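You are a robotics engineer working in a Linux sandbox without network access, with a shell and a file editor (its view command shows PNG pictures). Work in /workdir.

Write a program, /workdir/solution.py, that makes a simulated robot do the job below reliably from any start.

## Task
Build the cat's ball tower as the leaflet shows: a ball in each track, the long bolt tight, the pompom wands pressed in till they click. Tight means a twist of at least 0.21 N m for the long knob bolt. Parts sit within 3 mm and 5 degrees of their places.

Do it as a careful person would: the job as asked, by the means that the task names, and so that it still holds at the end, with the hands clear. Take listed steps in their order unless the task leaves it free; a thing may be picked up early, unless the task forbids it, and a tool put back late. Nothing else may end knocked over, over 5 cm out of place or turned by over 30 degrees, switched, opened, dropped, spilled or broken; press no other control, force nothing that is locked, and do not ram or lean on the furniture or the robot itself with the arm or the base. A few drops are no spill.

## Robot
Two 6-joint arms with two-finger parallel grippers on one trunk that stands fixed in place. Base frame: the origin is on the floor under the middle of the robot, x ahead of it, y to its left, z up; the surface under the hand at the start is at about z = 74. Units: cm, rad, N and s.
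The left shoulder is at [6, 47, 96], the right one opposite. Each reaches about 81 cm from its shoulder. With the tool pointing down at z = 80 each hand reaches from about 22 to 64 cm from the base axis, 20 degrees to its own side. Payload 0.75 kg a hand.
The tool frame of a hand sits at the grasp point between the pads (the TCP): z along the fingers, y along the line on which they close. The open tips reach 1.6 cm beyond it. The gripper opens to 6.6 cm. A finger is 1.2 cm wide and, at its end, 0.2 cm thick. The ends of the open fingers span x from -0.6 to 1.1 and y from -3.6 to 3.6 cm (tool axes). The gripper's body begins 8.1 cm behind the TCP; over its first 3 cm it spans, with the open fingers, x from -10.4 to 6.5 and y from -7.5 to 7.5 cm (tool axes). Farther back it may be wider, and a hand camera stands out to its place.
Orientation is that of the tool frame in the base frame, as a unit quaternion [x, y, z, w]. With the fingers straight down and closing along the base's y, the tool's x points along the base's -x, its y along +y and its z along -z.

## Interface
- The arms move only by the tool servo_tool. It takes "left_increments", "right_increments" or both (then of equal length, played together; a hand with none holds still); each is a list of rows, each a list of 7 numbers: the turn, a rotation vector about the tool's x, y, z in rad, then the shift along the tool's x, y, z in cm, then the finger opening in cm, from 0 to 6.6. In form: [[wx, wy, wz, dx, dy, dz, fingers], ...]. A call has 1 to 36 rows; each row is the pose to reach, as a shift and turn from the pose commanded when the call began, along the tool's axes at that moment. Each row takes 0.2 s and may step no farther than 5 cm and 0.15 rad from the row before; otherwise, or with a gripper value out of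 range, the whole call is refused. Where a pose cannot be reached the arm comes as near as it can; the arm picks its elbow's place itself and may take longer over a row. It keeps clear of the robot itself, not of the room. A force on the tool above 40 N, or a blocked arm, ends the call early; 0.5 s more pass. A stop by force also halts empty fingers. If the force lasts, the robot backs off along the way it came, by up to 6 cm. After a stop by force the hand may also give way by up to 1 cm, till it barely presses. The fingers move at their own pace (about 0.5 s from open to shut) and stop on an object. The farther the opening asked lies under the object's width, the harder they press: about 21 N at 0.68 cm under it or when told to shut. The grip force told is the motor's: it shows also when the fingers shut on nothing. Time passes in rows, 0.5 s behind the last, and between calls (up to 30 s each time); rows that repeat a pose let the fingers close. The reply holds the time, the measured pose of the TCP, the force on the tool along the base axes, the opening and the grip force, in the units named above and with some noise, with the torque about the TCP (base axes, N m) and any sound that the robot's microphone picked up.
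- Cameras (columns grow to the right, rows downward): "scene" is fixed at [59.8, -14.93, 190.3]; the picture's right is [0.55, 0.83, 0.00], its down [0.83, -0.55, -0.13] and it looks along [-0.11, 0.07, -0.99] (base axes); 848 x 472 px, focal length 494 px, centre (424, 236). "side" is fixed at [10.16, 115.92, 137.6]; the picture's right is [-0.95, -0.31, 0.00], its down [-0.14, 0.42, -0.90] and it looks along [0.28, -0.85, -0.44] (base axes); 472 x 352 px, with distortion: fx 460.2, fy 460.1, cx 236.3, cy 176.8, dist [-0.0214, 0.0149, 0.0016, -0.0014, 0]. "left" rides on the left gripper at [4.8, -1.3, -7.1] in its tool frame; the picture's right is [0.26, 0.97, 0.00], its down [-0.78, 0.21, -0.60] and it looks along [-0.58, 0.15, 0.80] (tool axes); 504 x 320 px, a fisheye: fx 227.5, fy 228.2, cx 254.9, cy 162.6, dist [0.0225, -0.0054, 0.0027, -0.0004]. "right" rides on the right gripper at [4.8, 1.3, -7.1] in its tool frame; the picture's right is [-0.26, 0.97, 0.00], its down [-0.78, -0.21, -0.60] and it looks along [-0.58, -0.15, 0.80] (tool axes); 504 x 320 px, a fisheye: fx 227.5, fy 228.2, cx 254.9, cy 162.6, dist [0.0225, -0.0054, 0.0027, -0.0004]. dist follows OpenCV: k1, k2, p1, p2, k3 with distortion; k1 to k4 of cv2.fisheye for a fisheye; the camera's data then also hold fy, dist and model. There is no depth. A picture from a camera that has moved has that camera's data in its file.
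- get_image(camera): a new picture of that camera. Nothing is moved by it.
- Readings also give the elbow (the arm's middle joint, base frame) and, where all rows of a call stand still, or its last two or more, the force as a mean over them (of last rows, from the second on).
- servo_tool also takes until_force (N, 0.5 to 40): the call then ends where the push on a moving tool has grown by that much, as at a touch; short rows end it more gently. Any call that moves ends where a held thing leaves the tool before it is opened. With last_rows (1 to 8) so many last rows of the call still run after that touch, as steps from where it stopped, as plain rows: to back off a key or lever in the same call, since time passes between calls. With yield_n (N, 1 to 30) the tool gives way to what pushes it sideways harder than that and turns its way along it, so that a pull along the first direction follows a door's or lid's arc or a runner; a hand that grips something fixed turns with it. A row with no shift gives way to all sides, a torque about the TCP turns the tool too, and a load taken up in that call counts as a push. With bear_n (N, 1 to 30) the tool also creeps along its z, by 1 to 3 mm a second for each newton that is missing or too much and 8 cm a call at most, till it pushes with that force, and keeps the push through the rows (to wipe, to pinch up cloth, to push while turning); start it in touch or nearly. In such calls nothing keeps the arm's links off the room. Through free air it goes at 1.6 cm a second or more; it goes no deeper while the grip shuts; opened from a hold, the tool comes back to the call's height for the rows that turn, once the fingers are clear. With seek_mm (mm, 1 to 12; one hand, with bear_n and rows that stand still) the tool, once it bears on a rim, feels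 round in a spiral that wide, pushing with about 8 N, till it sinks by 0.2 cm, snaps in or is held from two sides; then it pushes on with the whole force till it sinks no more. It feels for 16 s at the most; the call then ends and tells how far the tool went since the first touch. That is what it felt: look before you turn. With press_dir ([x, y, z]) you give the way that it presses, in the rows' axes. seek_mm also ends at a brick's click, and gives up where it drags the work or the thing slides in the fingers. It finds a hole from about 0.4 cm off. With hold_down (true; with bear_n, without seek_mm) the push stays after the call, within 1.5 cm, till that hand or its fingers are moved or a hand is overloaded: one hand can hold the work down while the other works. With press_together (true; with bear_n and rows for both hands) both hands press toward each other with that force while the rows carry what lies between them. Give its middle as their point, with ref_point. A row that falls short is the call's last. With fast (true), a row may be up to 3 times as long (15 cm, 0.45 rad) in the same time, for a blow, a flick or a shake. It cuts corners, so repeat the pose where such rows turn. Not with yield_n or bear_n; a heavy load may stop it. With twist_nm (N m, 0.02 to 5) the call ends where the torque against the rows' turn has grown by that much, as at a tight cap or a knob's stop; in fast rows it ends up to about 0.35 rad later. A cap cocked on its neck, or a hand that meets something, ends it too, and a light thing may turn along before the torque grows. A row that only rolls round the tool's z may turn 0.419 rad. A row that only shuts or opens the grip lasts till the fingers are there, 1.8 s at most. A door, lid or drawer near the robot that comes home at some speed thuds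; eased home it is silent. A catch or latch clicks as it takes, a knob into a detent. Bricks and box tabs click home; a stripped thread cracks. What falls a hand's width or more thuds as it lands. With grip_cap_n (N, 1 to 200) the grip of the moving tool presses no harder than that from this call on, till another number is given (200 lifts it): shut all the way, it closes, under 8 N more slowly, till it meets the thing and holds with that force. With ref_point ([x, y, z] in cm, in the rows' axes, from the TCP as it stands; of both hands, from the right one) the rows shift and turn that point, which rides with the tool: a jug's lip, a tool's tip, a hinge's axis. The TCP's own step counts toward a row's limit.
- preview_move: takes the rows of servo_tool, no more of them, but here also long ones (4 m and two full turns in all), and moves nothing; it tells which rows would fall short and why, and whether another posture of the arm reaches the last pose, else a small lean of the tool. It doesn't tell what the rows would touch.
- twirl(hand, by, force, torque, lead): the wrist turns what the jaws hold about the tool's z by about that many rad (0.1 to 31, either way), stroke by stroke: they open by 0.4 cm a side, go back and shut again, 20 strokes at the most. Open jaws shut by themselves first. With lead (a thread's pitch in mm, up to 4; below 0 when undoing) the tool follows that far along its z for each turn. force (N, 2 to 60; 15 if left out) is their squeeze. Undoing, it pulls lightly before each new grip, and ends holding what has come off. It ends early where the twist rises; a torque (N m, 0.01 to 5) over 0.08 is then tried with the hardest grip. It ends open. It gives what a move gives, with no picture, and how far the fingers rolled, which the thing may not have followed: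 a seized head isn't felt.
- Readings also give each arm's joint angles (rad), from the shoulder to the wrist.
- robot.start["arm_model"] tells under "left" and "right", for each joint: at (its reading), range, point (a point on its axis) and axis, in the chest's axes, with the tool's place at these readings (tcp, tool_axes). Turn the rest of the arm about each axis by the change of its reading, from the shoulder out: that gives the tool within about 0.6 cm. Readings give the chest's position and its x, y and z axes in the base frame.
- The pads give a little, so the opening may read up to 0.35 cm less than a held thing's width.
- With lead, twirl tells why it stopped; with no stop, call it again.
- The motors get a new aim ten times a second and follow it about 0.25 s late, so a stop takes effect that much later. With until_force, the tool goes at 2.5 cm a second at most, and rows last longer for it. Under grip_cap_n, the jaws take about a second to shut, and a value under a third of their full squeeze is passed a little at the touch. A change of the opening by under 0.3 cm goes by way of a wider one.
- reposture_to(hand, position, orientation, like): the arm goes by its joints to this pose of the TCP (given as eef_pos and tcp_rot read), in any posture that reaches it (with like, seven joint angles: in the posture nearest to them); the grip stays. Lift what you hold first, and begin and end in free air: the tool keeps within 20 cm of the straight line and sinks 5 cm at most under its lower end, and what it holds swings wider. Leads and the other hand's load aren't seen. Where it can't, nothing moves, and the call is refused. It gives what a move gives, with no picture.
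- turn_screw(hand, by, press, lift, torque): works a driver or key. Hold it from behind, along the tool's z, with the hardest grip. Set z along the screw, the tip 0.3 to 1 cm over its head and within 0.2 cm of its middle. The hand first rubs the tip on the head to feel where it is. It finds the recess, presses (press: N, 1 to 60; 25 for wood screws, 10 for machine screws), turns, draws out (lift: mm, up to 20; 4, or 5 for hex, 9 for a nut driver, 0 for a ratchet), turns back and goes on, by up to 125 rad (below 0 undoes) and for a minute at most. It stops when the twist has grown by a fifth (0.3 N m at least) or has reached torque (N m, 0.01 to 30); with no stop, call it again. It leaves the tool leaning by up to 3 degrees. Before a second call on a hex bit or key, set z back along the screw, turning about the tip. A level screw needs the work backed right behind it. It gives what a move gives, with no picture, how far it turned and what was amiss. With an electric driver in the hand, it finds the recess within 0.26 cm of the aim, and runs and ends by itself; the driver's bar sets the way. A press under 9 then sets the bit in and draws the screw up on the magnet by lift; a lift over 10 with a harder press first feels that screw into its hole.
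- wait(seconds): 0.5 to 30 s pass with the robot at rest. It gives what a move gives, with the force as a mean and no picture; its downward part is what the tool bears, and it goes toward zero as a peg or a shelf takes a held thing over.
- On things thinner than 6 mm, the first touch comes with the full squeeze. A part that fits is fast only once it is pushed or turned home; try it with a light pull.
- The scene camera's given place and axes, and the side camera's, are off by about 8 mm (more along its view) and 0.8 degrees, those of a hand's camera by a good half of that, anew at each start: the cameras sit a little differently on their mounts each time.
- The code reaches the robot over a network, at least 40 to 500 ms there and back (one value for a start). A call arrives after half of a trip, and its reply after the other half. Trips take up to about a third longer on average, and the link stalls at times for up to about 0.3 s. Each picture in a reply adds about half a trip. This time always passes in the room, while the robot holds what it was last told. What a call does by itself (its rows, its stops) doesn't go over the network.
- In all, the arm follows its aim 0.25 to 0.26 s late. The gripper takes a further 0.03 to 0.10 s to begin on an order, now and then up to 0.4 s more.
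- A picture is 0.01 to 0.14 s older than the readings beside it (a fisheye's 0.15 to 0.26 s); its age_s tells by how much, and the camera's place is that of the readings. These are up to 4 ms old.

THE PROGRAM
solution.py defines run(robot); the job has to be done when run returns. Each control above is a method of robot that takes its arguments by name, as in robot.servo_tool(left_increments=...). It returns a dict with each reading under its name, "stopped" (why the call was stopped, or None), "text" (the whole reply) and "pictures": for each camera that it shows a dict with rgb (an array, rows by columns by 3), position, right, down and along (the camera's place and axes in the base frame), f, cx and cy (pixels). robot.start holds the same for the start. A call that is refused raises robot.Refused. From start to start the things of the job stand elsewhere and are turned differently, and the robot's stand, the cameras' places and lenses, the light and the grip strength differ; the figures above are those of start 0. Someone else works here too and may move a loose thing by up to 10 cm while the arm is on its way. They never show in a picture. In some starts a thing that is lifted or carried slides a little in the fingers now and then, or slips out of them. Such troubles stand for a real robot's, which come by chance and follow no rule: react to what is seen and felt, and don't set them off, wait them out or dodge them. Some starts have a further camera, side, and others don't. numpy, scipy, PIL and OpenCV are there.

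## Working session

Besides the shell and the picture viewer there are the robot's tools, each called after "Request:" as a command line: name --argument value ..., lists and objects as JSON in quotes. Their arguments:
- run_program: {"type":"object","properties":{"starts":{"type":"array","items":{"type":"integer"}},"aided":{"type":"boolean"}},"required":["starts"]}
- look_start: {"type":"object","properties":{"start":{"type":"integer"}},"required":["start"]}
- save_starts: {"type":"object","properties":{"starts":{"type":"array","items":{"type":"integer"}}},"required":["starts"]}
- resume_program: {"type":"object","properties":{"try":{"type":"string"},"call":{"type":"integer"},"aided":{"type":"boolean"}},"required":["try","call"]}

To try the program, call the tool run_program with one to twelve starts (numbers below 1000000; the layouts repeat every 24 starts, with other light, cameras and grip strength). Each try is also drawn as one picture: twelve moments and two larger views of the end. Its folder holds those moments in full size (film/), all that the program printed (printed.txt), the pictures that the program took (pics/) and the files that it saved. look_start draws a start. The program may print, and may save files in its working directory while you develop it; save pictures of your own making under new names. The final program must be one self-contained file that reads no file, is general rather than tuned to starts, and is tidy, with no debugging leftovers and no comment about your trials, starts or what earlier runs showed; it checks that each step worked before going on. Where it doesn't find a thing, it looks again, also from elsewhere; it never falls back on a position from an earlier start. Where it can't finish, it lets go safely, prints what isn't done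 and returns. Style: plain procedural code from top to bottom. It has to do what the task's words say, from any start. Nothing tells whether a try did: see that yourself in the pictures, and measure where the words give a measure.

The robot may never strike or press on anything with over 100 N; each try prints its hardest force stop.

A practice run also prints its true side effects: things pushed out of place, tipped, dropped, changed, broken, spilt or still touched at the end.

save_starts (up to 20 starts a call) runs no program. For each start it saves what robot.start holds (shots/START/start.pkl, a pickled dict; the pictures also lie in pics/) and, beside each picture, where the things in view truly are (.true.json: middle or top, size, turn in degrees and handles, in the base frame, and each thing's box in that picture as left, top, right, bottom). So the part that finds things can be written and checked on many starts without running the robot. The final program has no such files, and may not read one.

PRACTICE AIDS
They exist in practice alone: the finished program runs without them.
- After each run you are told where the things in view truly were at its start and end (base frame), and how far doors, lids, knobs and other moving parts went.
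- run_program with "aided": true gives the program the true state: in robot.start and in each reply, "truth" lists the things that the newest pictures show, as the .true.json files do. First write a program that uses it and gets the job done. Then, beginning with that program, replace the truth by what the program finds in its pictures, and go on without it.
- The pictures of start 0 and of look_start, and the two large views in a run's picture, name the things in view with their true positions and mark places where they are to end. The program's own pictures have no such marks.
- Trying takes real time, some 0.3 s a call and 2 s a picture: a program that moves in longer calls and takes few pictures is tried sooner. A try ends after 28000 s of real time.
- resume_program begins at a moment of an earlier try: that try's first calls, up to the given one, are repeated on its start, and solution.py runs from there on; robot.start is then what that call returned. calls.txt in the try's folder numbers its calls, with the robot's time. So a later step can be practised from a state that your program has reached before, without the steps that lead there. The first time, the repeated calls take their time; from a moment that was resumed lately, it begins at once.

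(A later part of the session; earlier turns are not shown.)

```bash
cd /workdir && cat src/g_hand.py
```

```text
# ---------------------------------------------------------------- taking parts

def see_shaft(cam, guess, span):
    """The bolt from close by: its shaft is sought across the picture, and then its knob along the shaft."""
    def scores(T, kind, shifts):
        return agreement(cam, T, part_model(kind), shifts) + match(cam, T, part_model(kind), shifts, 0.2)

    def best_shift(T, shifts, with_knob):
        shaft = scores(T, "shaft", shifts)
        total = shaft + 0.6 * np.maximum(scores(T, "knob", shifts), 0.5) if with_knob else shaft
        total = total - 0.1 * length((apply(T, nearest) + shifts - pivot) / [span, span, min(span, 1.0)]) ** 2
        best = total.argmax()
        return shifted(T, shifts[best]), total[best] - 8 * length(step_to(guess, T)[3:]) ** 2, shaft[best] / 1.4

    nearest = np.clip(apply(inverse(guess), cam["T"][:3, 3])[2], -15, -4) * UP
    T, pivot = guess, apply(guess, nearest)
    across = unit(np.cross(guess[:3, 2], pivot - cam["T"][:3, 3]))
    axes = np.array([guess[:3, 2], np.cross(across, guess[:3, 2]), across])
    for reach, turns in ((span, np.linspace(-2, 2, 9) * (0.5 + span)), (0.2, np.linspace(-1, 1, 5))):
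        sizes = np.array([[reach], [min(reach, 1)], [reach]]) * axes
        shifts = np.stack(np.meshgrid(0, np.linspace(-1, 1, 5), np.linspace(-1, 1, 61)), -1).reshape(-1, 3) @ sizes
        swung = [pose(apply(T, nearest), rot(turn * DEG * axes[1])) @ pose(-apply(T, nearest)) @ T for turn in turns]
        T = best_of(*(best_shift(each, shifts, False) for each in swung))[0]
        T, _, quality = best_shift(T, grid(1, 0.1) @ sizes, True)
    keep_fit(cam, "bolt", T, quality, guess)  # dev
    return T, quality


def see_part(cam, kind, guess, span, tilt=3 * DEG):
    """A part's pose near a guess, and how well it fits."""
    model = part_model(kind)
    spread = [span] * 3 + [tilt, tilt, max(tilt, 6 * DEG)]
    best = fit(cam, guess, model, spread, reaches=(10, 6, 3, 2))
    if best[1] < 0.8 or span > 0.6:
        rough = search(cam, guess, model, span, max(span / 6, 0.1), np.linspace(-span, span, 7))
        best = best_of(best, fit(cam, rough, model, spread, guess, (10, 6, 3, 2)))
    if kind in LYING:
        rough = best[0] if best[1] > 0.5 else guess
        shifts = grid(0.6, 0.06, np.linspace(-0.6, 0.6, 5)) @ swing(UP, unit((rough - cam["T"])[:3, 3])).T
        rough = shifted(rough, shifts[agreement(cam, rough, model, shifts).argmax()])
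        best = best_of(best, fit(cam, rough, model, spread, guess, (4, 3, 2)))
    keep_fit(cam, kind, *best, guess)  # dev
    return best


def locate(cam, thing):
    """Lays the map onto a close picture and finds the thing in it, also where it has been moved or has fallen."""
    kind, shifts = thing["kind"], grid(3, 0.25)
    near = [each for each in things("loose") + [top_disc()] if length(each["T"][:3, 3] - thing["T"][:3, 3]) < 18]
    votes = sum(match(cam, each["T"], lambda eye: outline(each["kind"], eye), shifts, 0.4) * (1 + (each is thing)) for each in near)
    votes = ndimage.gaussian_filter(votes.reshape(25, 25), 1).ravel() - 0.03 * length(shifts)
    guess = shifted(thing["T"], shifts[votes.argmax()])
    for built in things("built", kind):
        if kind in LYING and built["place"][2, 3] > top_disc()["place"][2, 3]:
            cover_part(cam, kind, shifted(built["T"], shifts[votes.argmax()]), 6)
    if kind in DISCS:
        T, quality = fit_disc(cam, guess, kind, 2)
    else:
        T, quality = see_shaft(cam, thing["T"], 3.0) if kind == "bolt" else see_part(cam, kind, guess, 1.0)
    keep_fit(cam, kind, T, quality, thing["T"])  # dev
    if quality < 0.7 and kind not in DISCS:
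        reach = 8 if kind == "wand" else 3
        others = loose_in(cam, kind, around(guess[:3, 3], reach))
        for found in [each for each in others if length((each["T"] - guess)[:3, 3]) < 2 * reach][:2]:
            T, quality = best_of((T, quality), see_part(cam, kind, found["T"], 1.0, 8 * DEG))
    if quality < 0.55:
        raise Trouble(f"the {kind} is not where it was seen")
    shift_map(T[:3, 3] - thing["T"][:3, 3] if length((T - guess)[:2, 3]) < 1.2 else shifts[votes.argmax()])
    thing["T"] = T


def close_in(robot, hand, kind, T, grasp, backs):
    """Goes in along the fingers onto a grasp, looking at each of these distances. Gives the part's pose."""
    for back in backs:
        settle(robot, hand, drawn_back(T @ grasp, back), within=0.4, speed=2.0)
        cam = look(robot, hand)
        seen, quality = see_shaft(cam, T, 0.75) if kind == "bolt" else see_part(cam, kind, T, 0.5, 1.5 * DEG)
        if quality > 0.4:
            T = seen
        elif back:
            raise Trouble(f"the {kind} has gone from under the hand")
    goals = np.array([drawn_back(stretched(hand, T @ grasp, 3 * DEG), back) for back in np.linspace(0, 0.4, 9)])
    goal = goals[np.maximum(joints(hand, goals)[:, 1], HIGHEST[1]).argmin()]
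    adjust(robot, hand, goal)
    beyond_tips = kind == "ball" and (inverse(ARMS[hand]["tool"]) @ T)[2, 3] > FINGER[0, 0] + 0.2
    wedged = kind == "post" and lies({"kind": kind, "T": T}) and not ARMS[other(hand)]["load"]
    if beyond_tips or length(miss_at(hand, goal, PINCH)[:3]) > (0.8 if kind == "ball" or wedged else 0.5):
        raise Trouble(f"the fingers do not get to the {kind}")
    return T


def take_hold(robot, hand, kind, T):
    """Shuts the fingers on a part. Gives its pose in the tool's frame."""
    arm = ARMS[hand]
    grip = inverse(arm["tool"]) @ T
    fingers(robot, hand, WIDTHS[kind] + 0.5)
    fingers(robot, hand, 0)
    note("gap", kind, arm["gap"])  # dev
    if not max(WIDTHS[kind] - 0.45, 0.1) < arm["gap"] < WIDTHS[kind] + 0.35:
        fingers(robot, hand, WIDTHS[kind] + 1.5)
        raise Trouble(f"the fingers missed the {kind}")
    return grip @ FLIP if kind == "post" and apply(inverse(grip), PINCH)[2] < 0 else grip


def see_rod(cam, kind, tool, grip, span=0.64):
    """A slim part between the fingers, where it can only have slid and swung."""
    def score(turn):
        T = tool @ pose(PINCH, rot_y(turn * DEG)) @ pose(-PINCH) @ grip
        scores = agreement(cam, T, model, shifts) - 0.025 * length(shifts) / span - 0.001 * abs(turn)
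        return shifted(T, shifts[scores.argmax()]), scores.max()

    model, shifts = part_model("thread" if kind == "bolt" else kind), grid(span, 0.08)[:, [0, 2, 1]] @ tool[:3, :3].T
    grip = pose(grip[:3, 3] * [1, 0, 1], swing(grip[:3, 2], unit(grip[:3, 2] * [1, 0, 1])) @ grip[:3, :3])
    axes, skew = np.kron(np.eye(2), tool[:3, :3]), (0.1 if kind == "bolt" else 1.5) * DEG
    spread = axes / np.array([0.3, 0.02, 0.3, skew, 4 * DEG, skew]) ** 2 @ axes.T
    best = (None, -1)
    for turns in (np.linspace(-8, 8, 25 if kind == "bolt" else 5), range(-60, 61, 5)):
        if best[1] < 0.65:
            best = best_of(best, fit(cam, best_of(*map(score, turns))[0], model, spread, reaches=(4, 3, 2)))
    keep_fit(cam, kind, *best, tool @ grip)  # dev
    return best


def see_load(cam, hand, span=0.4):
    """Measures anew how a part sits in the fingers; for the shiny bolt one camera is not enough."""
    arm, load = ARMS[hand], ARMS[hand]["load"]
    if load["kind"] == "bolt":
        return 0.0
    if load["kind"] in LYING:
        T, quality = see_rod(cam, load["kind"], arm["tool"], load["grip"])
    else:
        T, quality = see_part(cam, load["kind"], arm["tool"] @ load["grip"], span)
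        for turn in (0, -12, 12, -25, 25, -40, 40):
            if quality < 0.6:
                guess = arm["tool"] @ pose(PINCH, rot_y(turn * DEG)) @ pose(-PINCH) @ load["grip"]
                T, quality = best_of((T, quality), see_part(cam, load["kind"], guess, 1.0, 8 * DEG))
    if quality > 0.4:
        load["grip"] = inverse(arm["tool"]) @ T
    note("  grip", apply(inverse(load["grip"]), PINCH), load["grip"][:3, 2])  # dev
    return quality


def on_tower(T):
    return length((T - WORLD["tower"])[:2, 3]) < SHAPES["base"][0][0]


def cheapest_way(thing, costs, grown=False):
    """The cost, grasp and hand for taking a loose thing, now or once the tower has grown."""
    present = WORLD["things"]
    WORLD["things"] = present + [{"kind": "tower", "state": "fixed", "T": WORLD["tower"]}] * grown
    ways = [best_grasp(hand, thing, costs, 2 * failures_at(thing)) + (hand,) for hand in HANDS]
    WORLD["things"] = present
    return min(ways, key=lambda way: way[0])


def rank(thing, costs):
    """How late a loose thing is best taken, with the hand and grasp; early if the growing tower would get in the way."""
    cost, grasp, hand = cheapest_way(thing, costs)
    distance = length((thing["T"] - WORLD["tower"])[:2, 3])
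    now = later = min(cost, 100)
    if thing["kind"] in ("post", "ball") and distance < 30:
        later = min(cheapest_way(thing, costs, True)[0], 100)
    if thing["kind"] == "post" and distance < 17:
        now = min(now, 25)
    if thing["kind"] == "ball":
        turn = -(now + later) / 10 + 30 * (failures_at(thing) > 3)
    else:
        turn = now - 1.5 * np.clip(later - now, 0, 25) + (1.5 if later > now + 25 else 6) * failures_at(thing)
    note("  rank", thing["T"][:3, 3], hand, cost, later) if now > 15 else 0  # dev
    return turn - 8 * thing["score"] - 30 * on_tower(thing["T"]) * (failures_at(thing) < 2), hand, thing, grasp if np.isfinite(cost) else None


def pick_up(robot, kind, costs):
    """Takes the handiest loose part of a kind off the table. Gives the hand."""
    if not things("loose", kind):
        hunt(robot, kind)
    _, hand, thing, grasp = min((rank(thing, costs) for thing in things("loose", kind)), key=lambda choice: choice[0])
    note("pick", kind, hand, thing["T"][:3, 3], _ + 8 * thing["score"], "lean", *([] if grasp is None else [np.arccos(-grasp[2, 2]) / DEG, "z", apply(grasp, PINCH)[2]]), "lying" * int(thing["T"][2, 2] < .5))  # dev
    chance = 2 * failures_at(thing)
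    for record in ("failures", "absences"):
        WORLD[record].append((kind, thing["T"][:3, 3]))
    if grasp is not None:
        park(robot, other(hand))
        ARMS[hand]["opening"] = 6.6
        travel(robot, hand, drawn_back(thing["T"] @ grasp, 11 if kind == "wand" else 9))
        cam = look(robot, hand)
    else:
        hand = nearest_hand(thing["T"][:3, 3])
        cam = look_down(robot, hand, thing["T"][:3, 3], 9, 45)
    if cam is None:
        raise Trouble(f"no hand can get at a {kind}")
    arm = ARMS[hand]
    locate(cam, thing)
    WORLD["absences"].pop()
    lying = kind != "bolt" and lies(thing)
    if lying:
        WORLD["things"] += [{"kind": "cup", "state": "fixed", "T": T} for T in spot_cups(cam, underside(kind, thing["T"]))]
    cost, grasp = best_grasp(hand, thing, costs, chance, arm["tool"])
    if lying: note("cups", len(things("fixed", "cup")), cost, apply(grasp, PINCH)[2])  # dev
    if not np.isfinite(cost):
        raise Trouble(f"the {hand} hand cannot get at the {kind}")
    for _ in range(2):
        ready = drawn_back(thing["T"] @ grasp, 10)
        if length(step_to(arm["tool"], ready) * [1, 1, 1, 15, 15, 15]) > 4:
            travel(robot, hand, ready)
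            locate(look(robot, hand), thing)
            cost, better = best_grasp(hand, thing, costs, 0, arm["tool"])
            grasp = better if kind == "ball" and np.isfinite(cost) else grasp
    if kind == "ball" and length(apply(grasp, PINCH)) > 1:
        raise Trouble(f"the ball lies beyond the {hand} hand's reach")
    room = room_for(hand, (thing["T"] @ grasp)[None], WIDTHS[kind] + 1.0, skip=thing)[0]
    arm["opening"] = WIDTHS[kind] + (0.7 if chance else 0.9 if lying else 1.0 + float(np.clip(room - 0.3, 0, 1.3)))
    if kind == "bolt":
        close_in(robot, hand, kind, thing["T"], drawn_back(grasp, 1.5), (2.5, 0))
        touch_down(robot, hand, 2.5)
        T = arm["tool"] @ inverse(grasp)
    else:
        T = close_in(robot, hand, kind, thing["T"], grasp, (3,) if kind == "ball" else (3.5, 0))
    thing["grip"] = take_hold(robot, hand, kind, T)
    thing["state"], arm["load"] = "held", thing
    if not on_tower(T):
        WORLD["free places"].append((kind, underside(kind, T)))
    glide(robot, hand, raised(arm["tool"], 5), 1.8)
    if see_load(look(robot, hand), hand, 1.0 if kind in HUB else 0.4) < 0.35 and kind in ("post", "wand"):
        glide(robot, hand, raised(arm["tool"], -5), 1.8, free=False)
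        let_go(robot, hand)
        raise Trouble(f"what the hand took does not look like a {kind}")
    WORLD["failures"].pop()
    return hand


def let_go(robot, hand, back=5.0):
    arm = ARMS[hand]
    thing, arm["load"] = arm["load"], None
    fingers(robot, hand, WIDTHS[thing["kind"]] + 0.9)
    glide(robot, hand, drawn_back(arm["tool"], back), 1.8)


def resting_place(hand, load, costs=None):
    """The cost and the tool's pose for putting a part down, best where a disc has lain or else on bare wood.

    With the costs of fitting the part, it also counts how easy it will be to take again.
    """
    kind, grip, area = load["kind"], load["grip"], WORLD["area"]
    roomy = HUB if kind == "bolt" else DISCS
    turns = np.array([pose(R=aim(heading, lean * DEG)) for heading in HEADINGS for lean in range(-45, 50, 6)])
    slant = np.arccos(np.clip((turns @ grip)[:, 2, 2], -1, 1))
    unrest = np.minimum(slant + {"bolt": 1, "wand": 0.3}.get(kind, 0), np.abs(slant - np.pi / 2) + 9 * (kind in DISCS)) * (kind != "ball")
    turns = np.array([shifted(turn, -underside(kind, turn @ grip)) for turn in turns])
    points = top_view(WORLD["view"], WORLD["view"]["free"], area + [6, -4, 5, -5], BOARD, 2.0)[1].reshape(-1, 3)
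    known = [(place, 10 * (was not in roomy)) for was, place in WORLD["free places"] if was == kind != "bolt" or was in roomy]
    places = np.array([place for place, _ in known] + list(points[np.argsort(-bare_room(WORLD["view"], area, points))[:120]]))
    tools = np.array([pose(place) @ turns for place in places])
    spheres = placed(tools @ grip, part_spheres(kind)[::-4])
    room = (bare_room(WORLD["view"], area, spheres) - spheres[..., 3]).min(-1)
    cost = np.interp(room, (-0.5, 0.5, 1.5, 4), (60, 30, 17, 11))
    cost[:len(known)] = np.reshape([doubt for _, doubt in known], (-1, 1))
    tools, cost = tools.reshape(-1, 4, 4), (cost + 25 * unrest).ravel()
    likely = np.argsort(cost + strain(hand, pose(4 * UP) @ tools))[:1500]
    tools, cost = tools[likely], cost[likely]
    cost += effort(hand, pose(2 * UP) @ tools, WIDTHS[kind] + 1, rises=(4,), backs=(3,), load=load, wary=True)
    if costs and kind in LYING:
        for k in np.argsort(cost)[:90:2]:
            cost[k] += min(cheapest_way(dict(load, T=tools[k] @ grip), costs, kind == "bolt")[0], 50) - 50
    return cost.min(), tools[cost.argmin()]


def set_down(robot, hand, costs=None):
    cost, tool = resting_place(hand, ARMS[hand]["load"], costs)
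    if not np.isfinite(cost):
        raise Trouble(f"the {hand} hand reaches no place to put its part down")
    note("set down", cost, tool[:3, 3])  # dev
    travel(robot, hand, raised(tool, 4))
    glide(robot, hand, tool, 1.2, free=False)
    let_go(robot, hand)


def see_offer(cam, kind, guess):
    """A part that the other hand holds out, where the two arms' readings may disagree by several cm."""
    if kind in DISCS:
        return best_of(fit_disc(cam, guess, kind, 4), see_part(cam, kind, guess, 2.4, 5 * DEG))
    shifts = grid(6.6, 0.3, np.linspace(-4, 4, 5)) @ swing(UP, unit((guess - cam["T"])[:3, 3])).T
    inner = ndimage.minimum_filter(cam["free"], 31, mode="constant")
    shifts = shifts[(length(shifts) < 7) & (sample(inner, project(cam, guess[:3, 3] + shifts)) > 0.5)]
    scores, found = match(cam, guess, part_model(kind), shifts, 0.3) - 0.03 * length(shifts), [see_part(cam, kind, guess, 1.2)]
    for _ in range(3):
        shift = shifts[scores.argmax()]
        scores[length(shifts - shift) < 1.4] = -1
        found.append(see_part(cam, kind, shifted(guess, shift), 0.8, 6 * DEG))
    return max(found, key=lambda each: each[1] - 0.03 * length((each[0] - guess)[:3, 3]))


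def hand_over(robot, giver, tool, grasp):
    """Passes a part to the other hand, and gives that hand."""
    taker, thing = other(giver), ARMS[giver]["load"]
    kind = thing["kind"]
    travel(robot, giver, tool)
    see_load(look(robot, giver), giver)
    T = ARMS[giver]["tool"] @ thing["grip"]
    ARMS[taker]["opening"] = 6.6
    travel(robot, taker, drawn_back(T @ grasp, 8))
    T, quality = see_offer(look(robot, taker), kind, T)
    if quality < 0.45:
        raise Trouble(f"the {taker} hand does not see the {kind} held out to it")
    ARMS[taker]["opening"] = WIDTHS[kind] + (1.8 if kind in ("post", "wand") else 2.8)
    T = close_in(robot, taker, kind, T, drawn_back(grasp, -1.0 if kind == "bolt" else 0), (5, 2.5, 0))
    thing["grip"] = take_hold(robot, taker, kind, T)
    ARMS[taker]["load"] = thing
    let_go(robot, giver)
    see_load(look(robot, taker), taker, 1.0 if kind in HUB else 0.4)
    return taker


def best_placing(hand, poses):
    """Of these poses in the tower's frame, the one that suits the part as it is held; None if none does."""
    load = ARMS[hand]["load"]
    cost = placing_effort(hand, load["kind"], poses, inverse(load["grip"]))
    note("placing", cost.min())  # dev
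    return poses[cost.argmin()] if np.isfinite(cost.min()) else None


def sits_well(kind, grip):
    """Whether a part is held so that the hand's camera sees its lower end on the way into a hole."""
    if kind == "bolt":
        return grip[2, 2] < -0.15 and grip[0, 2] < 0 and apply(inverse(grip), PINCH)[2] < -13.3
    return kind not in LYING or grip[2, 2] < -0.55 and grip[0, 2] < 0.1


def fetch(robot, kind, place):
    """Gets a part into a hand that can fit it. Gives the hand and the part's pose to be in the tower's frame."""
    costs = fitting_costs(kind, place)
    hand = next((hand for hand in HANDS if ARMS[hand]["load"]), None) or pick_up(robot, kind, costs)
    for _ in range(4):
        grip = ARMS[hand]["load"]["grip"]
        if sits_well(kind, grip):
            park(robot, other(hand))
            goal = best_placing(hand, placings(kind, place, grip))
            if goal is not None:
                return hand, goal
        meeting = None if kind == "bolt" and np.isfinite(costs[hand].min()) else plan_meeting(hand, costs)
        if meeting is None:
            break
        hand = hand_over(robot, hand, *meeting)
    set_down(robot, hand, costs)
    raise Trouble(f"the {kind} does not come to sit well in a hand")
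```

```bash
cd /workdir && cat src/a_head.py src/d_find.py src/f_map.py
```

```text
"""Builds the cat's ball tower.

Lengths are in cm, angles in rad unless named in degrees, and poses are 4 x 4 matrices in the base frame.
"""
from itertools import product

import cv2
import numpy as np
from scipy import ndimage
from scipy.optimize import nnls
from scipy.spatial.distance import cdist
from scipy.spatial.transform import Rotation

HANDS = ("left", "right")
UP = np.array([0.0, 0.0, 1.0])
DEG = np.pi / 180
TABLE = 74.0
BOARD = 74.9
GROUND = (TABLE + BOARD) / 2

# Every thing is a stack of cylinders (radius, bottom, top) about its own z.
SHAPES = {
    "base": [(11.8, -2.8, 0.0)],
    "wide": [(10.0, -2.0, 0.0)],
    "narrow": [(8.6, -2.0, 0.0)],
    "roof": [(7.0, -2.2, 0.0), (1.5, 0.0, 1.4)],
    "post": [(0.51, -2.35, -1.45), (0.81, -1.45, 1.45), (0.51, 1.45, 2.35)],
    "ball": [(1.1, -1.8, 1.8), (1.8, -1.1, 1.1)],
    "bolt": [(0.27, -18.7, -0.8), (1.5, -0.8, 0.8)],
    "wand": [(0.51, -2.05, -1.15), (0.81, -1.15, 1.1), (0.35, 1.1, 4.8), (1.3, 4.8, 7.5)],
    "shaft": [(0.28, -18.7, -12.7), (0.28, -12.7, -6.7), (0.28, -6.7, -0.8)],
    "thread": [(0.29, -18.7, -15.8)],
    "sunk end": [(0.55, -0.1, 0.3)],
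    "knob": [(1.5, -0.8, 0.8)],
    "tower": [(10.0, 0.0, 5.0), (8.6, 5.0, 10.0), (3.2, 10.0, 14.0)],
    "mast": [(2.3, 0.0, 16.0)],
    "tube": [(0.9, -8.5, 0.0)],
    "cup": [(0.9, -1.2, 0.0)],
    "leaflet": [(26.0, -2.0, 0.0)],
}
DISCS = ("base", "wide", "narrow", "roof")
COUNTS = {"base": 1, "wide": 1, "narrow": 1, "roof": 1, "ball": 3, "wand": 3, "bolt": 1, "post": 9}
WIDTHS = {"wide": 0.4, "narrow": 0.4, "roof": 3.0, "ball": 3.6, "wand": 1.6, "bolt": 0.6, "post": 1.6}
HUB = {"base": 7.2, "wide": 5.4, "narrow": 4.0}
GROOVE, RIM, BEVEL = 1.5, 0.4, 0.08
PIN = 0.9
POST_RING = 2.4
WAND_RING = 5.0
BALL = 1.8
POMPOM, POMPOM_HEIGHT = 1.37, 6.15
SHAFT = 17.9
TIGHT = 0.21
# By how much the bolt's twist grows once the knob bears, in N m a rad.
TWIST_RISE = 0.17


# ---------------------------------------------------------------- geometry

def unit(v):
    v = np.asarray(v, float)
    return v / np.maximum(np.linalg.norm(v, axis=-1, keepdims=True), 1e-12)


def length(v):
    return np.linalg.norm(v, axis=-1)


def wrap(angle, period=2 * np.pi):
    return (angle + period / 2) % period - period / 2


def bearing(v):
    return np.arctan2(v[1], v[0])


def level(angle):
    angle = np.asarray(angle, float)
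    return np.stack([np.cos(angle), np.sin(angle), 0 * angle], -1)


def rot_x(a):
    c, s = np.cos(a), np.sin(a)
    return np.array([[1, 0, 0], [0, c, -s], [0, s, c]])


def rot_y(a):
    c, s = np.cos(a), np.sin(a)
    return np.array([[c, 0, s], [0, 1, 0], [-s, 0, c]])


def rot_z(a):
    c, s = np.cos(a), np.sin(a)
    return np.array([[c, -s, 0], [s, c, 0], [0, 0, 1]])


def rot(vector):
    return cv2.Rodrigues(np.array(vector, float))[0]


def rotvec(R):
    return Rotation.from_matrix(R[:3, :3]).as_rotvec()


def swing(a, b):
    """The shortest turn that takes direction a to direction b."""
    axis = np.cross(a, b)
    return rot(unit(axis) * np.arctan2(length(axis), np.dot(a, b)))


def pose(position=(0, 0, 0), R=None):
    T = np.eye(4)
    T[:3, 3] = position
    if R is not None:
        T[:3, :3] = R
    return T


def inverse(T):
    return np.linalg.inv(T)


def apply(T, points):
    return np.asarray(points, float) @ T[:3, :3].T + T[:3, 3]


def shifted(T, shift):
    return pose(T[:3, 3] + shift, T[:3, :3])


def raised(T, height):
    return shifted(T, height * UP)


def nudged(T, step):
    return pose(T[:3, 3] + step[:3], rot(step[3:]) @ T[:3, :3])


def step_to(A, B):
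    return np.r_[B[:3, 3] - A[:3, 3], rotvec(B[:3, :3] @ A[:3, :3].T)]


# ---------------------------------------------------------------- finding things

# What stands out on each thing: its cue, its radius, its place on the thing's axis and how much it has to stand out.
MARKS = {"ball": ("red", BALL, 0, 0.25), "wand": ("pink", POMPOM, POMPOM_HEIGHT, 0.35), "bolt": ("dark", 1.2, 0, 0.25),
         "post": ("white", 1.0, 0, 0.2)}
LYING = {"post": (0.8, 0.0), "wand": (1.25, 4 * DEG), "bolt": (1.5, 4 * DEG)}


def top_view(cam, image, area, z, step):
    """A picture laid out on a level plane, and where each of its pixels lies."""
    x, y = np.meshgrid(np.arange(area[0], area[1], step), np.arange(area[2], area[3], step), indexing="ij")
    points = np.stack([x, y, np.full_like(x, z)], -1)
    return sample(image, project(cam, points)), points


def around(centre, reach):
    return np.array([centre[0] - reach, centre[0] + reach, centre[1] - reach, centre[1] + reach])


def inside(area, point):
    return area[0] <= point[0] <= area[1] and area[2] <= point[1] <= area[3]


def peaks(cam, kind, area, z):
    """The places at this height where a patch of the size of a thing's mark stands out, the clearest first."""
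    name, radius, _, least = MARKS[kind]
    padded = area + 2 * radius * np.array([-1, 1, -1, 1])
    view, points = top_view(cam, np.dstack([cue(cam, name) * cam["free"], cam["free"]]), padded, z, radius / 4)
    near, far = (cv2.GaussianBlur(view, (0, 0), sigma) for sigma in (2.0, 5.0))
    contrast = (near[..., 0] - near[..., 1] * far[..., 0] / (far[..., 1] + 1e-6)) / np.maximum(near[..., 1], 0.8)
    top = (contrast > least) & (contrast == ndimage.maximum_filter(contrast, 7))
    return [point for point in points[top][np.argsort(-contrast[top])] if inside(area, point)]


def resting_poses(cam, kind, pixel, ground):
    """The ways in which a thing may rest with its mark on this pixel: one list standing and one lying."""
    mark = MARKS[kind][2] * UP
    ways = []
    if kind != "bolt":
        ways.append([pose(at_height(cam, pixel, ground - SHAPES[kind][0][1] + mark[2]) - mark)])
    if kind in LYING:
        height, slope = LYING[kind]
        point = at_height(cam, pixel, ground + height)
        turns = [rot_z(heading) @ rot_y(slope - np.pi / 2) for heading in streaks(cam, kind, point)]
        ways.append([pose(point - R @ mark, R) for R in turns])
    return ways


def streaks(cam, kind, point):
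    """The two headings along which a lying thing most likely stretches from its mark."""
    name, width, along = {"post": ("white", 1.3, np.linspace(-1.8, 1.8, 7)), "wand": ("white", 1.3, np.linspace(4.8, 7.4, 7)),
                          "bolt": ("steel", 0.75, np.linspace(2, 17, 31))}[kind]
    headings = np.arange(0, 360, 1.5) * DEG
    line = point + (level(headings) - LYING[kind][1] * UP)[:, None] * along[:, None]
    pixels = project(cam, line + width / 3 * np.arange(-5, 6)[:, None, None, None] * level(headings + np.pi / 2)[:, None])
    values, free = sample(cue(cam, name), pixels), sample(cam["free"], pixels).min(0) > 0.99
    ridge = (np.clip(values[3:8] - np.maximum(values[:5], values[6:]), -0.5, 1.2) * free).mean(2).max(0)
    ridge[ridge < ndimage.maximum_filter1d(ridge, 21, mode="wrap")] = -1
    return headings[np.argsort(-ridge)[:1 if kind == "post" else 2]]


def size_up(cam, kind, pixel, ground):
    """The best resting pose for a thing whose mark shows at this pixel, and how well it fits."""
    def model(eye):
        return outline(kind, eye)

    best = (-1.0, None)
    for poses in resting_poses(cam, kind, pixel, ground):
        for rough in poses:
            tilt = 0.02 if rough[2, 2] < 0.5 else 0.01
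            T, quality = fit(cam, search(cam, rough, model, 0.8, 0.2), model, [2, 2, 0.4, tilt, tilt, 0.2],
                                rough, (4, 2), 0)
            best = max(best, ((quality + match(cam, T, model, np.zeros((1, 3)), 0.3)[0]) / 2, T), key=lambda b: b[0])
    return best


def spot_disc(cam, kind, area, z):
    def rings(eye):
        return outline(kind, eye)

    places = top_view(cam, cam["free"], area, z, 0.9)[1].reshape(-1, 3)
    middle = places.mean(0)
    rough = pose(places[match(cam, pose(middle), lambda eye: rings(eye)[:2], places - middle, 0.8).argmax()])
    T, quality = fit(cam, search(cam, rough, rings, 1.5, 0.3), rings, [3, 3, 0.4, 0.02, 0.02, 0.1], None, (6, 4, 2), 0)
    return [((quality + match(cam, T, rings, np.zeros((1, 3)), 0.3)[0]) / 2, turn_to_holes(cam, T, kind)[0])]


def spot(cam, kind, area, ground=GROUND):
    """All that looks like this kind of thing in a picture: pairs of score and pose, the best first."""
    if kind in DISCS:
        return spot_disc(cam, kind, area, ground - SHAPES[kind][0][1])
    places = peaks(cam, kind, area, ground + (1.5 if kind == "bolt" else MARKS[kind][2] - SHAPES[kind][0][1]))
    seen = [size_up(cam, kind, project(cam, place), ground) for place in places[:25]]
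    found = []
    for score, T in sorted(seen, key=lambda pair: -pair[0]):
        if score > 0.15 and all(length(T[:3, 3] - known[:3, 3]) > 1.6 for _, known in found):
            found.append((score, T))
    return found


def spot_bores(cam, area, z):
    """Pale wooden rings round a dark bore, as on top of the trays' holders, taken to lie at this height; the clearest first."""
    def on_ring(image, radius, percent):
        ring = np.abs(np.hypot(*np.indices((2 * radius + 1,) * 2) - radius) - radius) < 0.5
        return ndimage.percentile_filter(image, percent, footprint=ring)

    view, points = top_view(cam, np.dstack([cam["rgb"], cam["free"]]), area, z, 0.2)
    r, g, b, free = np.moveaxis(view, -1, 0)
    bright = np.log(r + g + b + 25)
    rim = on_ring(bright * ((free > 0.99) & (g > 0.62 * r) & (g < 1.08 * r) & (b > 0.3 * r) & (b < 0.97 * g)), 3, 25)
    depth = np.minimum(rim - bright, 2 * (rim - on_ring(bright, 8, 40))) * (free > 0.99)
    top = (depth > 0.28) & (depth == ndimage.maximum_filter(depth, 9))
    return points[top][np.argsort(-depth[top])]


def spot_cups(cam, ground):
    """The trays' low holders round a point on the ground, in a close picture."""
    T, shifts = pose(ground - SHAPES["cup"][0][1] * UP), grid(5.4, 0.12)
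    scores = ndimage.gaussian_filter(match(cam, T, lambda eye: outline("cup", eye), shifts, 0.2).reshape(91, 91), 0.7)
    return [shifted(T, shift) for shift in shifts[((scores > 0.6) & (scores == ndimage.maximum_filter(scores, 15))).ravel()]]


def spot_leaflet(cam, base):
    """The leaflet's foot: the near side of the large white sheet beyond the base."""
    view, points = top_view(cam, cam["rgb"], around(base + [24, 0, 0], 12) + [0, 0, -20, 20], TABLE, 0.5)
    paper = (view.min(2) > 0.7 * view.max(2)) & (view.min(2) > 70)
    labels, count = ndimage.label(ndimage.binary_opening(ndimage.binary_closing(paper), iterations=2))
    if not count:
        return None
    sheet = points[np.isin(labels, np.flatnonzero(np.bincount(labels.ravel())[1:] > 80) + 1)]
    return np.array([np.percentile(sheet[:, 0], 2), np.median(sheet[:, 1]), TABLE]) if len(sheet) else None


def bare_room(cam, area, points):
    """How far these points on the table lie from anything that does not look like plain wood."""
    light = np.log(cv2.GaussianBlur(cam["rgb"], (0, 0), 1.2) + 25)
    red, green, blue = np.moveaxis(light, -1, 0)
    change = np.hypot(*(length(np.gradient(light, axis=axis)) for axis in (0, 1)))
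    plain = (change < 0.075) & (red > green - 0.01) & (red < green + 0.65) & (green > blue + 0.12) & (cam["free"] > 0.5)
    plain = top_view(cam, ndimage.minimum_filter(plain, 2).astype(np.float32), area, BOARD, 0.5)[0] > 0.5
    room = 0.5 * ndimage.distance_transform_edt(np.pad(plain, 1))
    return ndimage.map_coordinates(room, np.moveaxis((points[..., :2] - area[[0, 2]]) / 0.5 + 1, -1, 0), order=1)


# ---------------------------------------------------------------- the map of the table

CONVINCING = {"base": 0.5, "wide": 0.45, "narrow": 0.6, "roof": 0.6, "ball": 0.68, "wand": 0.68, "bolt": 0.55, "post": 0.72}


def part_model(kind):
    return lambda eye: outline(kind, eye, range(3))


def tower_outline(eye):
    """The edges in sight of all that is built, in the base's frame."""
    built = [thing for thing in things("built") if thing["kind"] != "ball"]
    discs = [thing for thing in built if thing["kind"] in DISCS]
    edges = []
    for thing in built:
        kind, place = thing["kind"], thing["place"]
        if kind == "bolt" or kind == "post" and place[2, 3] < discs[-1]["place"][2, 3]:
            continue
        own = outline(kind, apply(inverse(place), eye), range(3))
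        for points, tangents, outward, name, reach in own[:1] if kind in DISCS and thing is not discs[-1] else own:
            edge = apply(place, points), tangents @ place[:3, :3].T, outward @ place[:3, :3].T, name, reach
            edges.append((edge, thing))
    points = np.vstack([edge[0] for edge, _ in edges])
    hidden = np.zeros(len(points), bool)
    for thing in built:
        foreign = np.concatenate([np.full(len(edge[0]), owner is not thing) for edge, owner in edges])
        inward = inverse(thing["place"])
        for radius, bottom, top in SHAPES[thing["kind"]]:
            hidden |= foreign & pierces(apply(inward, eye), apply(inward, points), (radius + 0.08, bottom, top), 1.0)
    parts = np.split(hidden, np.cumsum([len(edge[0]) for edge, _ in edges])[:-1])
    return [only(edge, ~part) for (edge, _), part in zip(edges, parts)]


def move_tower(T):
    WORLD["tower"] = pose([*T[:2, 3], TABLE - SHAPES["base"][0][1]], rot_z(bearing(T[:3, 0])))
    for thing in things("built"):
        thing["T"] = WORLD["tower"] @ thing["place"]


def add_to_tower(kind, place):
    WORLD["things"].append({"kind": kind, "state": "built", "place": place, "T": WORLD["tower"] @ place})


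def shift_map(shift):
    """A close look corrects the whole map, and in part the scene camera's place."""
    shift = np.array([*shift[:2], 0.0])
    WORLD["shift"] = np.clip(WORLD["shift"] + 0.5 * shift, -3.5, 3.5)
    WORLD["tower"], WORLD["table ends"] = shifted(WORLD["tower"], shift), WORLD["table ends"] + shift
    for thing in WORLD["things"]:
        thing["T"] = shifted(thing["T"], shift)


def turn_tower(cam, T):
    """Turns the tower's pose about its axis onto the holes and pegs in the picture."""
    def model(eye):
        return [edge for edge in tower_outline(eye) if edge[3] in ("dark", "white", "pink")]

    turns = [T @ pose(R=rot_z(angle * DEG)) for angle in range(-60, 61, 4)]
    scores = np.ravel([match(cam, turned, model, np.zeros((1, 3)), 0.25) + np.zeros(1) for turned in turns])
    return turns[scores.argmax()] if scores.max() > scores[15] + 0.15 else T


def see_tower(hand, cam, before=(), still=False):
    """Finds the tower in a hand's picture, near where that hand saw it last, and sets the hand level by it.

    Before it stand parts (kind, pose, margin in pixels). For a hand that has kept still, the tower can only have slid.
    """
    arm, view = ARMS[hand], dict(cam, free=cam["free"].copy())
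    for part in before:
        cover_part(view, *part)
    guess = arm["tower"]
    spread = [0.3, 0.3, 0.002, 1e-4, 1e-4, DEG] if still else [2, 2, 2, DEG, DEG, 4 * DEG]
    T, quality = fit(view, guess, tower_outline, spread)
    for span, height, enough in ((3.5, 0.8, 0.7), (8.0, 1.6, 0.55)):
        if quality < enough:
            rough = search(view, guess, tower_outline, span, 0.5, (0.0,) if still else (-height, 0.0, height))
            T, quality = best_of((T, quality), fit(view, rough, tower_outline, spread, reaches=(14, 10, 6, 4, 2)))
    if not still:
        T, quality = best_of((T, quality), fit(view, turn_tower(view, T), tower_outline, spread, reaches=(5, 3, 2)))
    keep_fit(cam, "tower", T, quality, guess)  # dev
    if quality < 0.4:
        raise Trouble("the tower is not where it was")
    if not still or length(step_to(guess, T) * [1, 1, 0, 0, 0, 3]) > 0.12:
        arm["tower"] = level_hand(hand, cam, T)


def scene_view(robot, name="scene"):
    cam = camera(listen(robot.get_image(camera=name))["pictures"][name])
    if name == "scene":
        cam["T"] = shifted(cam["T"], WORLD["shift"])
    for hand in HANDS:
        cover_arm(cam, hand, 1.0)
    keep_look(cam, name)  # dev
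    return cam


def top_disc():
    return [thing for thing in things("built") if thing["kind"] in DISCS][-1]


def before_disc(cam, point, among):
    eye = cam["T"][:3, 3]
    return any(pierces(apply(inverse(disc["T"]), eye), apply(inverse(disc["T"]), [point]), SHAPES[disc["kind"]][0])[0]
               for disc in among if disc["kind"] in DISCS)


def over_tower(cam, point):
    return before_disc(cam, point, things("built"))


def misgiving(cam, kind, T):
    """What speaks against a find: with a pompom a post is a wand's foot, and a ball of a dull red is a fold of cloth."""
    if kind == "post":
        return 0.25 * (sample(cue(cam, "pink"), project(cam, apply(T, np.outer([-1, 1], POMPOM_HEIGHT * UP)))).max() > 0.7)
    if kind == "ball":
        pixels = project(cam, sphere_edge(T[:3, 3], 0.9, cam["T"][:3, 3], "")[0])
        return np.clip(0.42 - np.median(sample(cue(cam, "red") * cam["rgb"][..., 0], pixels)) / 1000, 0, 0.2)
    return 0.0


def loose_in(cam, kind, area):
    """Loose things of a kind in a picture, on the table or left on top of the tower, the likeliest first."""
    top = top_disc()
    found = [pair for pair in spot(cam, kind, area) if not over_tower(cam, pair[1][:3, 3])]
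    if kind != "ball":
        reach = 4 if kind in DISCS else SHAPES[top["kind"]][0][0]
        ground = top["T"][2, 3] + (3.5 if kind in DISCS else -GROOVE / 2)
        found += [(score - 0.06, T) for score, T in spot(cam, kind, around(top["T"][:3, 3], reach), ground)
                  if over_tower(cam, T[:3, 3])]
    found = [{"kind": kind, "state": "loose", "T": T, "score": score - misgiving(cam, kind, T)} for score, T in found]
    return sorted(found, key=lambda thing: 0.025 * failures_at(thing) + 0.06 * failures_at(thing, "absences") - thing["score"])


def failures_at(thing, record="failures"):
    """How often taking a thing here has failed; or how often it was not even there at a close look."""
    return sum(kind == thing["kind"] and length((place - thing["T"][:3, 3])[:2]) < 2 for kind, place in WORLD[record])


def holders_in(cam, area):
    """The bolt's tall holder in the scene camera's picture or, till it is known, all bores that may be its top."""
    top = BOARD - SHAPES["tube"][0][1]
    if "tube pixel" in WORLD:
        return [{"kind": "tube", "state": "fixed", "T": pose(at_height(cam, WORLD["tube pixel"], top))}]
    return [{"kind": "tube", "state": "doubtful", "T": pose(point)} for point in spot_bores(cam, area, top)
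            if not before_disc(cam, point, WORLD["things"])]


def survey(robot):
    """With both arms out of the way, maps the tower and all loose parts anew."""
    for hand in empty_first():
        park(robot, hand)
    cam = scene_view(robot)
    for span, step in ((2.5, 0.4), (14, 0.7)):
        rough = search(cam, WORLD["tower"], tower_outline, span, step)
        T, quality = fit(cam, rough, tower_outline, [2, 2, 0.3, 0.01, 0.01, 0.1], reaches=(4, 3, 2))
        if quality > 0.6:
            move_tower(T)
            break
    keep_fit(cam, "tower", T, quality)  # dev
    WORLD["things"] = things("built") + things("fixed", "mast")
    WORLD["view"] = cam
    middle = WORLD["middle"] + WORLD["shift"]
    WORLD["table ends"] = TABLE_ENDS + middle * [1, 1, 0]
    WORLD["area"] = area = np.array([middle[0] - 26, middle[0] + 19, middle[1] - 64, middle[1] + 58])
    foot = spot_leaflet(cam, middle)
    if foot is not None:
        WORLD["things"].append({"kind": "leaflet", "state": "fixed", "T": pose(foot, rot_y(-75 * DEG)) @ pose([8, 0, 0])})
    for thing in things("built"):
        if thing["kind"] not in DISCS + ("ball",):
            cover_part(cam, thing["kind"], thing["T"], 1)
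    for kind, count in COUNTS.items():
        wanted = count - len(things("built", kind))
        for k, thing in enumerate(loose_in(cam, kind, area)[:wanted + 2] if wanted else []):
            if k < wanted and thing["score"] > CONVINCING[kind]:
                WORLD["things"].append(thing)
                keep_fit(cam, kind, thing["T"], thing["score"], quiet=True)  # dev
                if kind not in DISCS:
                    cover_part(cam, kind, thing["T"], 0)
            elif kind == "post" and thing["score"] > 0.66 and thing["T"][2, 2] > 0.9 and not on_tower(thing["T"]):
                WORLD["things"].append(dict(thing, state="doubtful"))
    WORLD["things"] += holders_in(cam, area)
    note("survey", {k: [int(100 * t["score"]) for t in things("loose", k)] for k in COUNTS}, len(things("doubtful")))  # dev


def look_down(robot, hand, point, distance, lean=5):
    """A picture of a place from above, or None where this hand cannot take one."""
    toward = bearing(point - ARMS[hand]["shoulder"])
    ways = np.array([(turn, each, more) for turn in (0, -30, 30) for each in (5, 15, 25, 35, 45) for more in (0, 6, 12, 18)])
    tools = np.array([drawn_back(pinching(point, aim(toward + turn * DEG, each * DEG)), distance + more)
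                      for turn, each, more in ways])
    cost = effort(hand, tools, 6.6) + ((ways[:, 1] - lean) / 30) ** 2 + ways[:, 2] / 3
    if not np.isfinite(cost.min()):
        return None
    park(robot, other(hand))
    ARMS[hand].update(opening=6.6, tower=WORLD["tower"])
    travel(robot, hand, tools[cost.argmin()])
    return look(robot, hand)


def nearest_hand(point):
    return min(HANDS, key=lambda hand: length(point - ARMS[hand]["shoulder"]))


def other_views(robot, area):
    """Pictures of the table from elsewhere: the side camera's if there is one, then the hands' all over it."""
    if "side" in robot.start["pictures"]:
        yield scene_view(robot, "side"), area
    for y in np.arange(area[2] + 14, area[3] - 8, 18):
        for x in (area[0] + 9, area[1] - 17):
            point = np.array([x, y, GROUND])
            cam = look_down(robot, nearest_hand(point), point, 20)
            if cam is not None:
                yield cam, np.clip(around(point, 18), area[[0, 0, 2, 2]], area[[1, 1, 3, 3]])


def hunt(robot, kind):
    """Looks from elsewhere for a part that the scene camera does not show clearly."""
    for thing in loose_in(WORLD["view"], kind, WORLD["area"])[:1]:
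        if thing["score"] > 0.45 and not failures_at(thing):
            WORLD["things"].append(thing)
            return
    for cam, area in other_views(robot, WORLD["area"]):
        for thing in things("built") + things("loose"):
            if thing["kind"] not in DISCS:
                cover_part(cam, thing["kind"], thing["T"], 8)
        for thing in loose_in(cam, kind, area)[:1]:
            if thing["score"] > CONVINCING[kind] - 0.1 and failures_at(thing) < 2:
                WORLD["things"].append(thing)
                return
    raise Trouble(f"no {kind} is to be seen")


def find_holder(robot):
    """Tells the bolt's tall holder, which the hands must keep clear of, from the low ones that look alike from above."""
    shifts, model = grid(2.5, 0.1), part_model("tube")
    for thing in sorted(things("doubtful", "tube"), key=lambda bore: bore["T"][0, 3] < WORLD["tower"][0, 3])[:6]:
        point = thing["T"][:3, 3]
        cam = look_down(robot, nearest_hand(point), point, 9, 20)
        if cam is not None:
            rough = shifted(thing["T"], shifts[agreement(cam, thing["T"], model, shifts).argmax()])
            T, quality = fit(cam, rough, model, [1, 1, 0.5, DEG, DEG, 0.1], reaches=(4, 3, 2))
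            keep_fit(cam, "tube", T, quality, thing["T"])  # dev
            if quality > 0.52:
                WORLD["tube pixel"] = project(WORLD["view"], point)
                return


def find_base(robot):
    """Starts the map with the base, which each hand then measures from close by."""
    for hand in HANDS:
        park(robot, hand)
    area = np.array([25.0, 80.0, -60.0, 50.0])
    score, T = spot(scene_view(robot), "base", area, TABLE)[0]
    views = other_views(robot, area)
    while score < CONVINCING["base"]:
        cam, part = next(views, (None, None))
        if cam is None:
            raise Trouble("no base is to be seen")
        score, T = spot(cam, "base", part, TABLE)[0]
    WORLD.update(things=[], middle=T[:3, 3] - WORLD["shift"])
    move_tower(T)
    add_to_tower("base", np.eye(4))
    survey(robot)
    near = nearest_hand(T[:3, 3])
    for hand in (other(near), near):
        cam = look_down(robot, hand, WORLD["tower"][:3, 3] - 8 * (hand != near) * unit(T[:3, 3] - ARMS[hand]["shoulder"]), 11)
        T, quality = fit_disc(cam, WORLD["tower"], "base", 6) if cam else (None, 0)
        keep_fit(cam, "base", T, quality, WORLD["tower"])  # dev
        if quality > 0.5:
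            T = level_hand(hand, cam, T)
        elif hand == near:
            raise Trouble("the base's holes are not to be seen")
    shift_map(T[:3, 3] - WORLD["tower"][:3, 3])
    move_tower(T)
```

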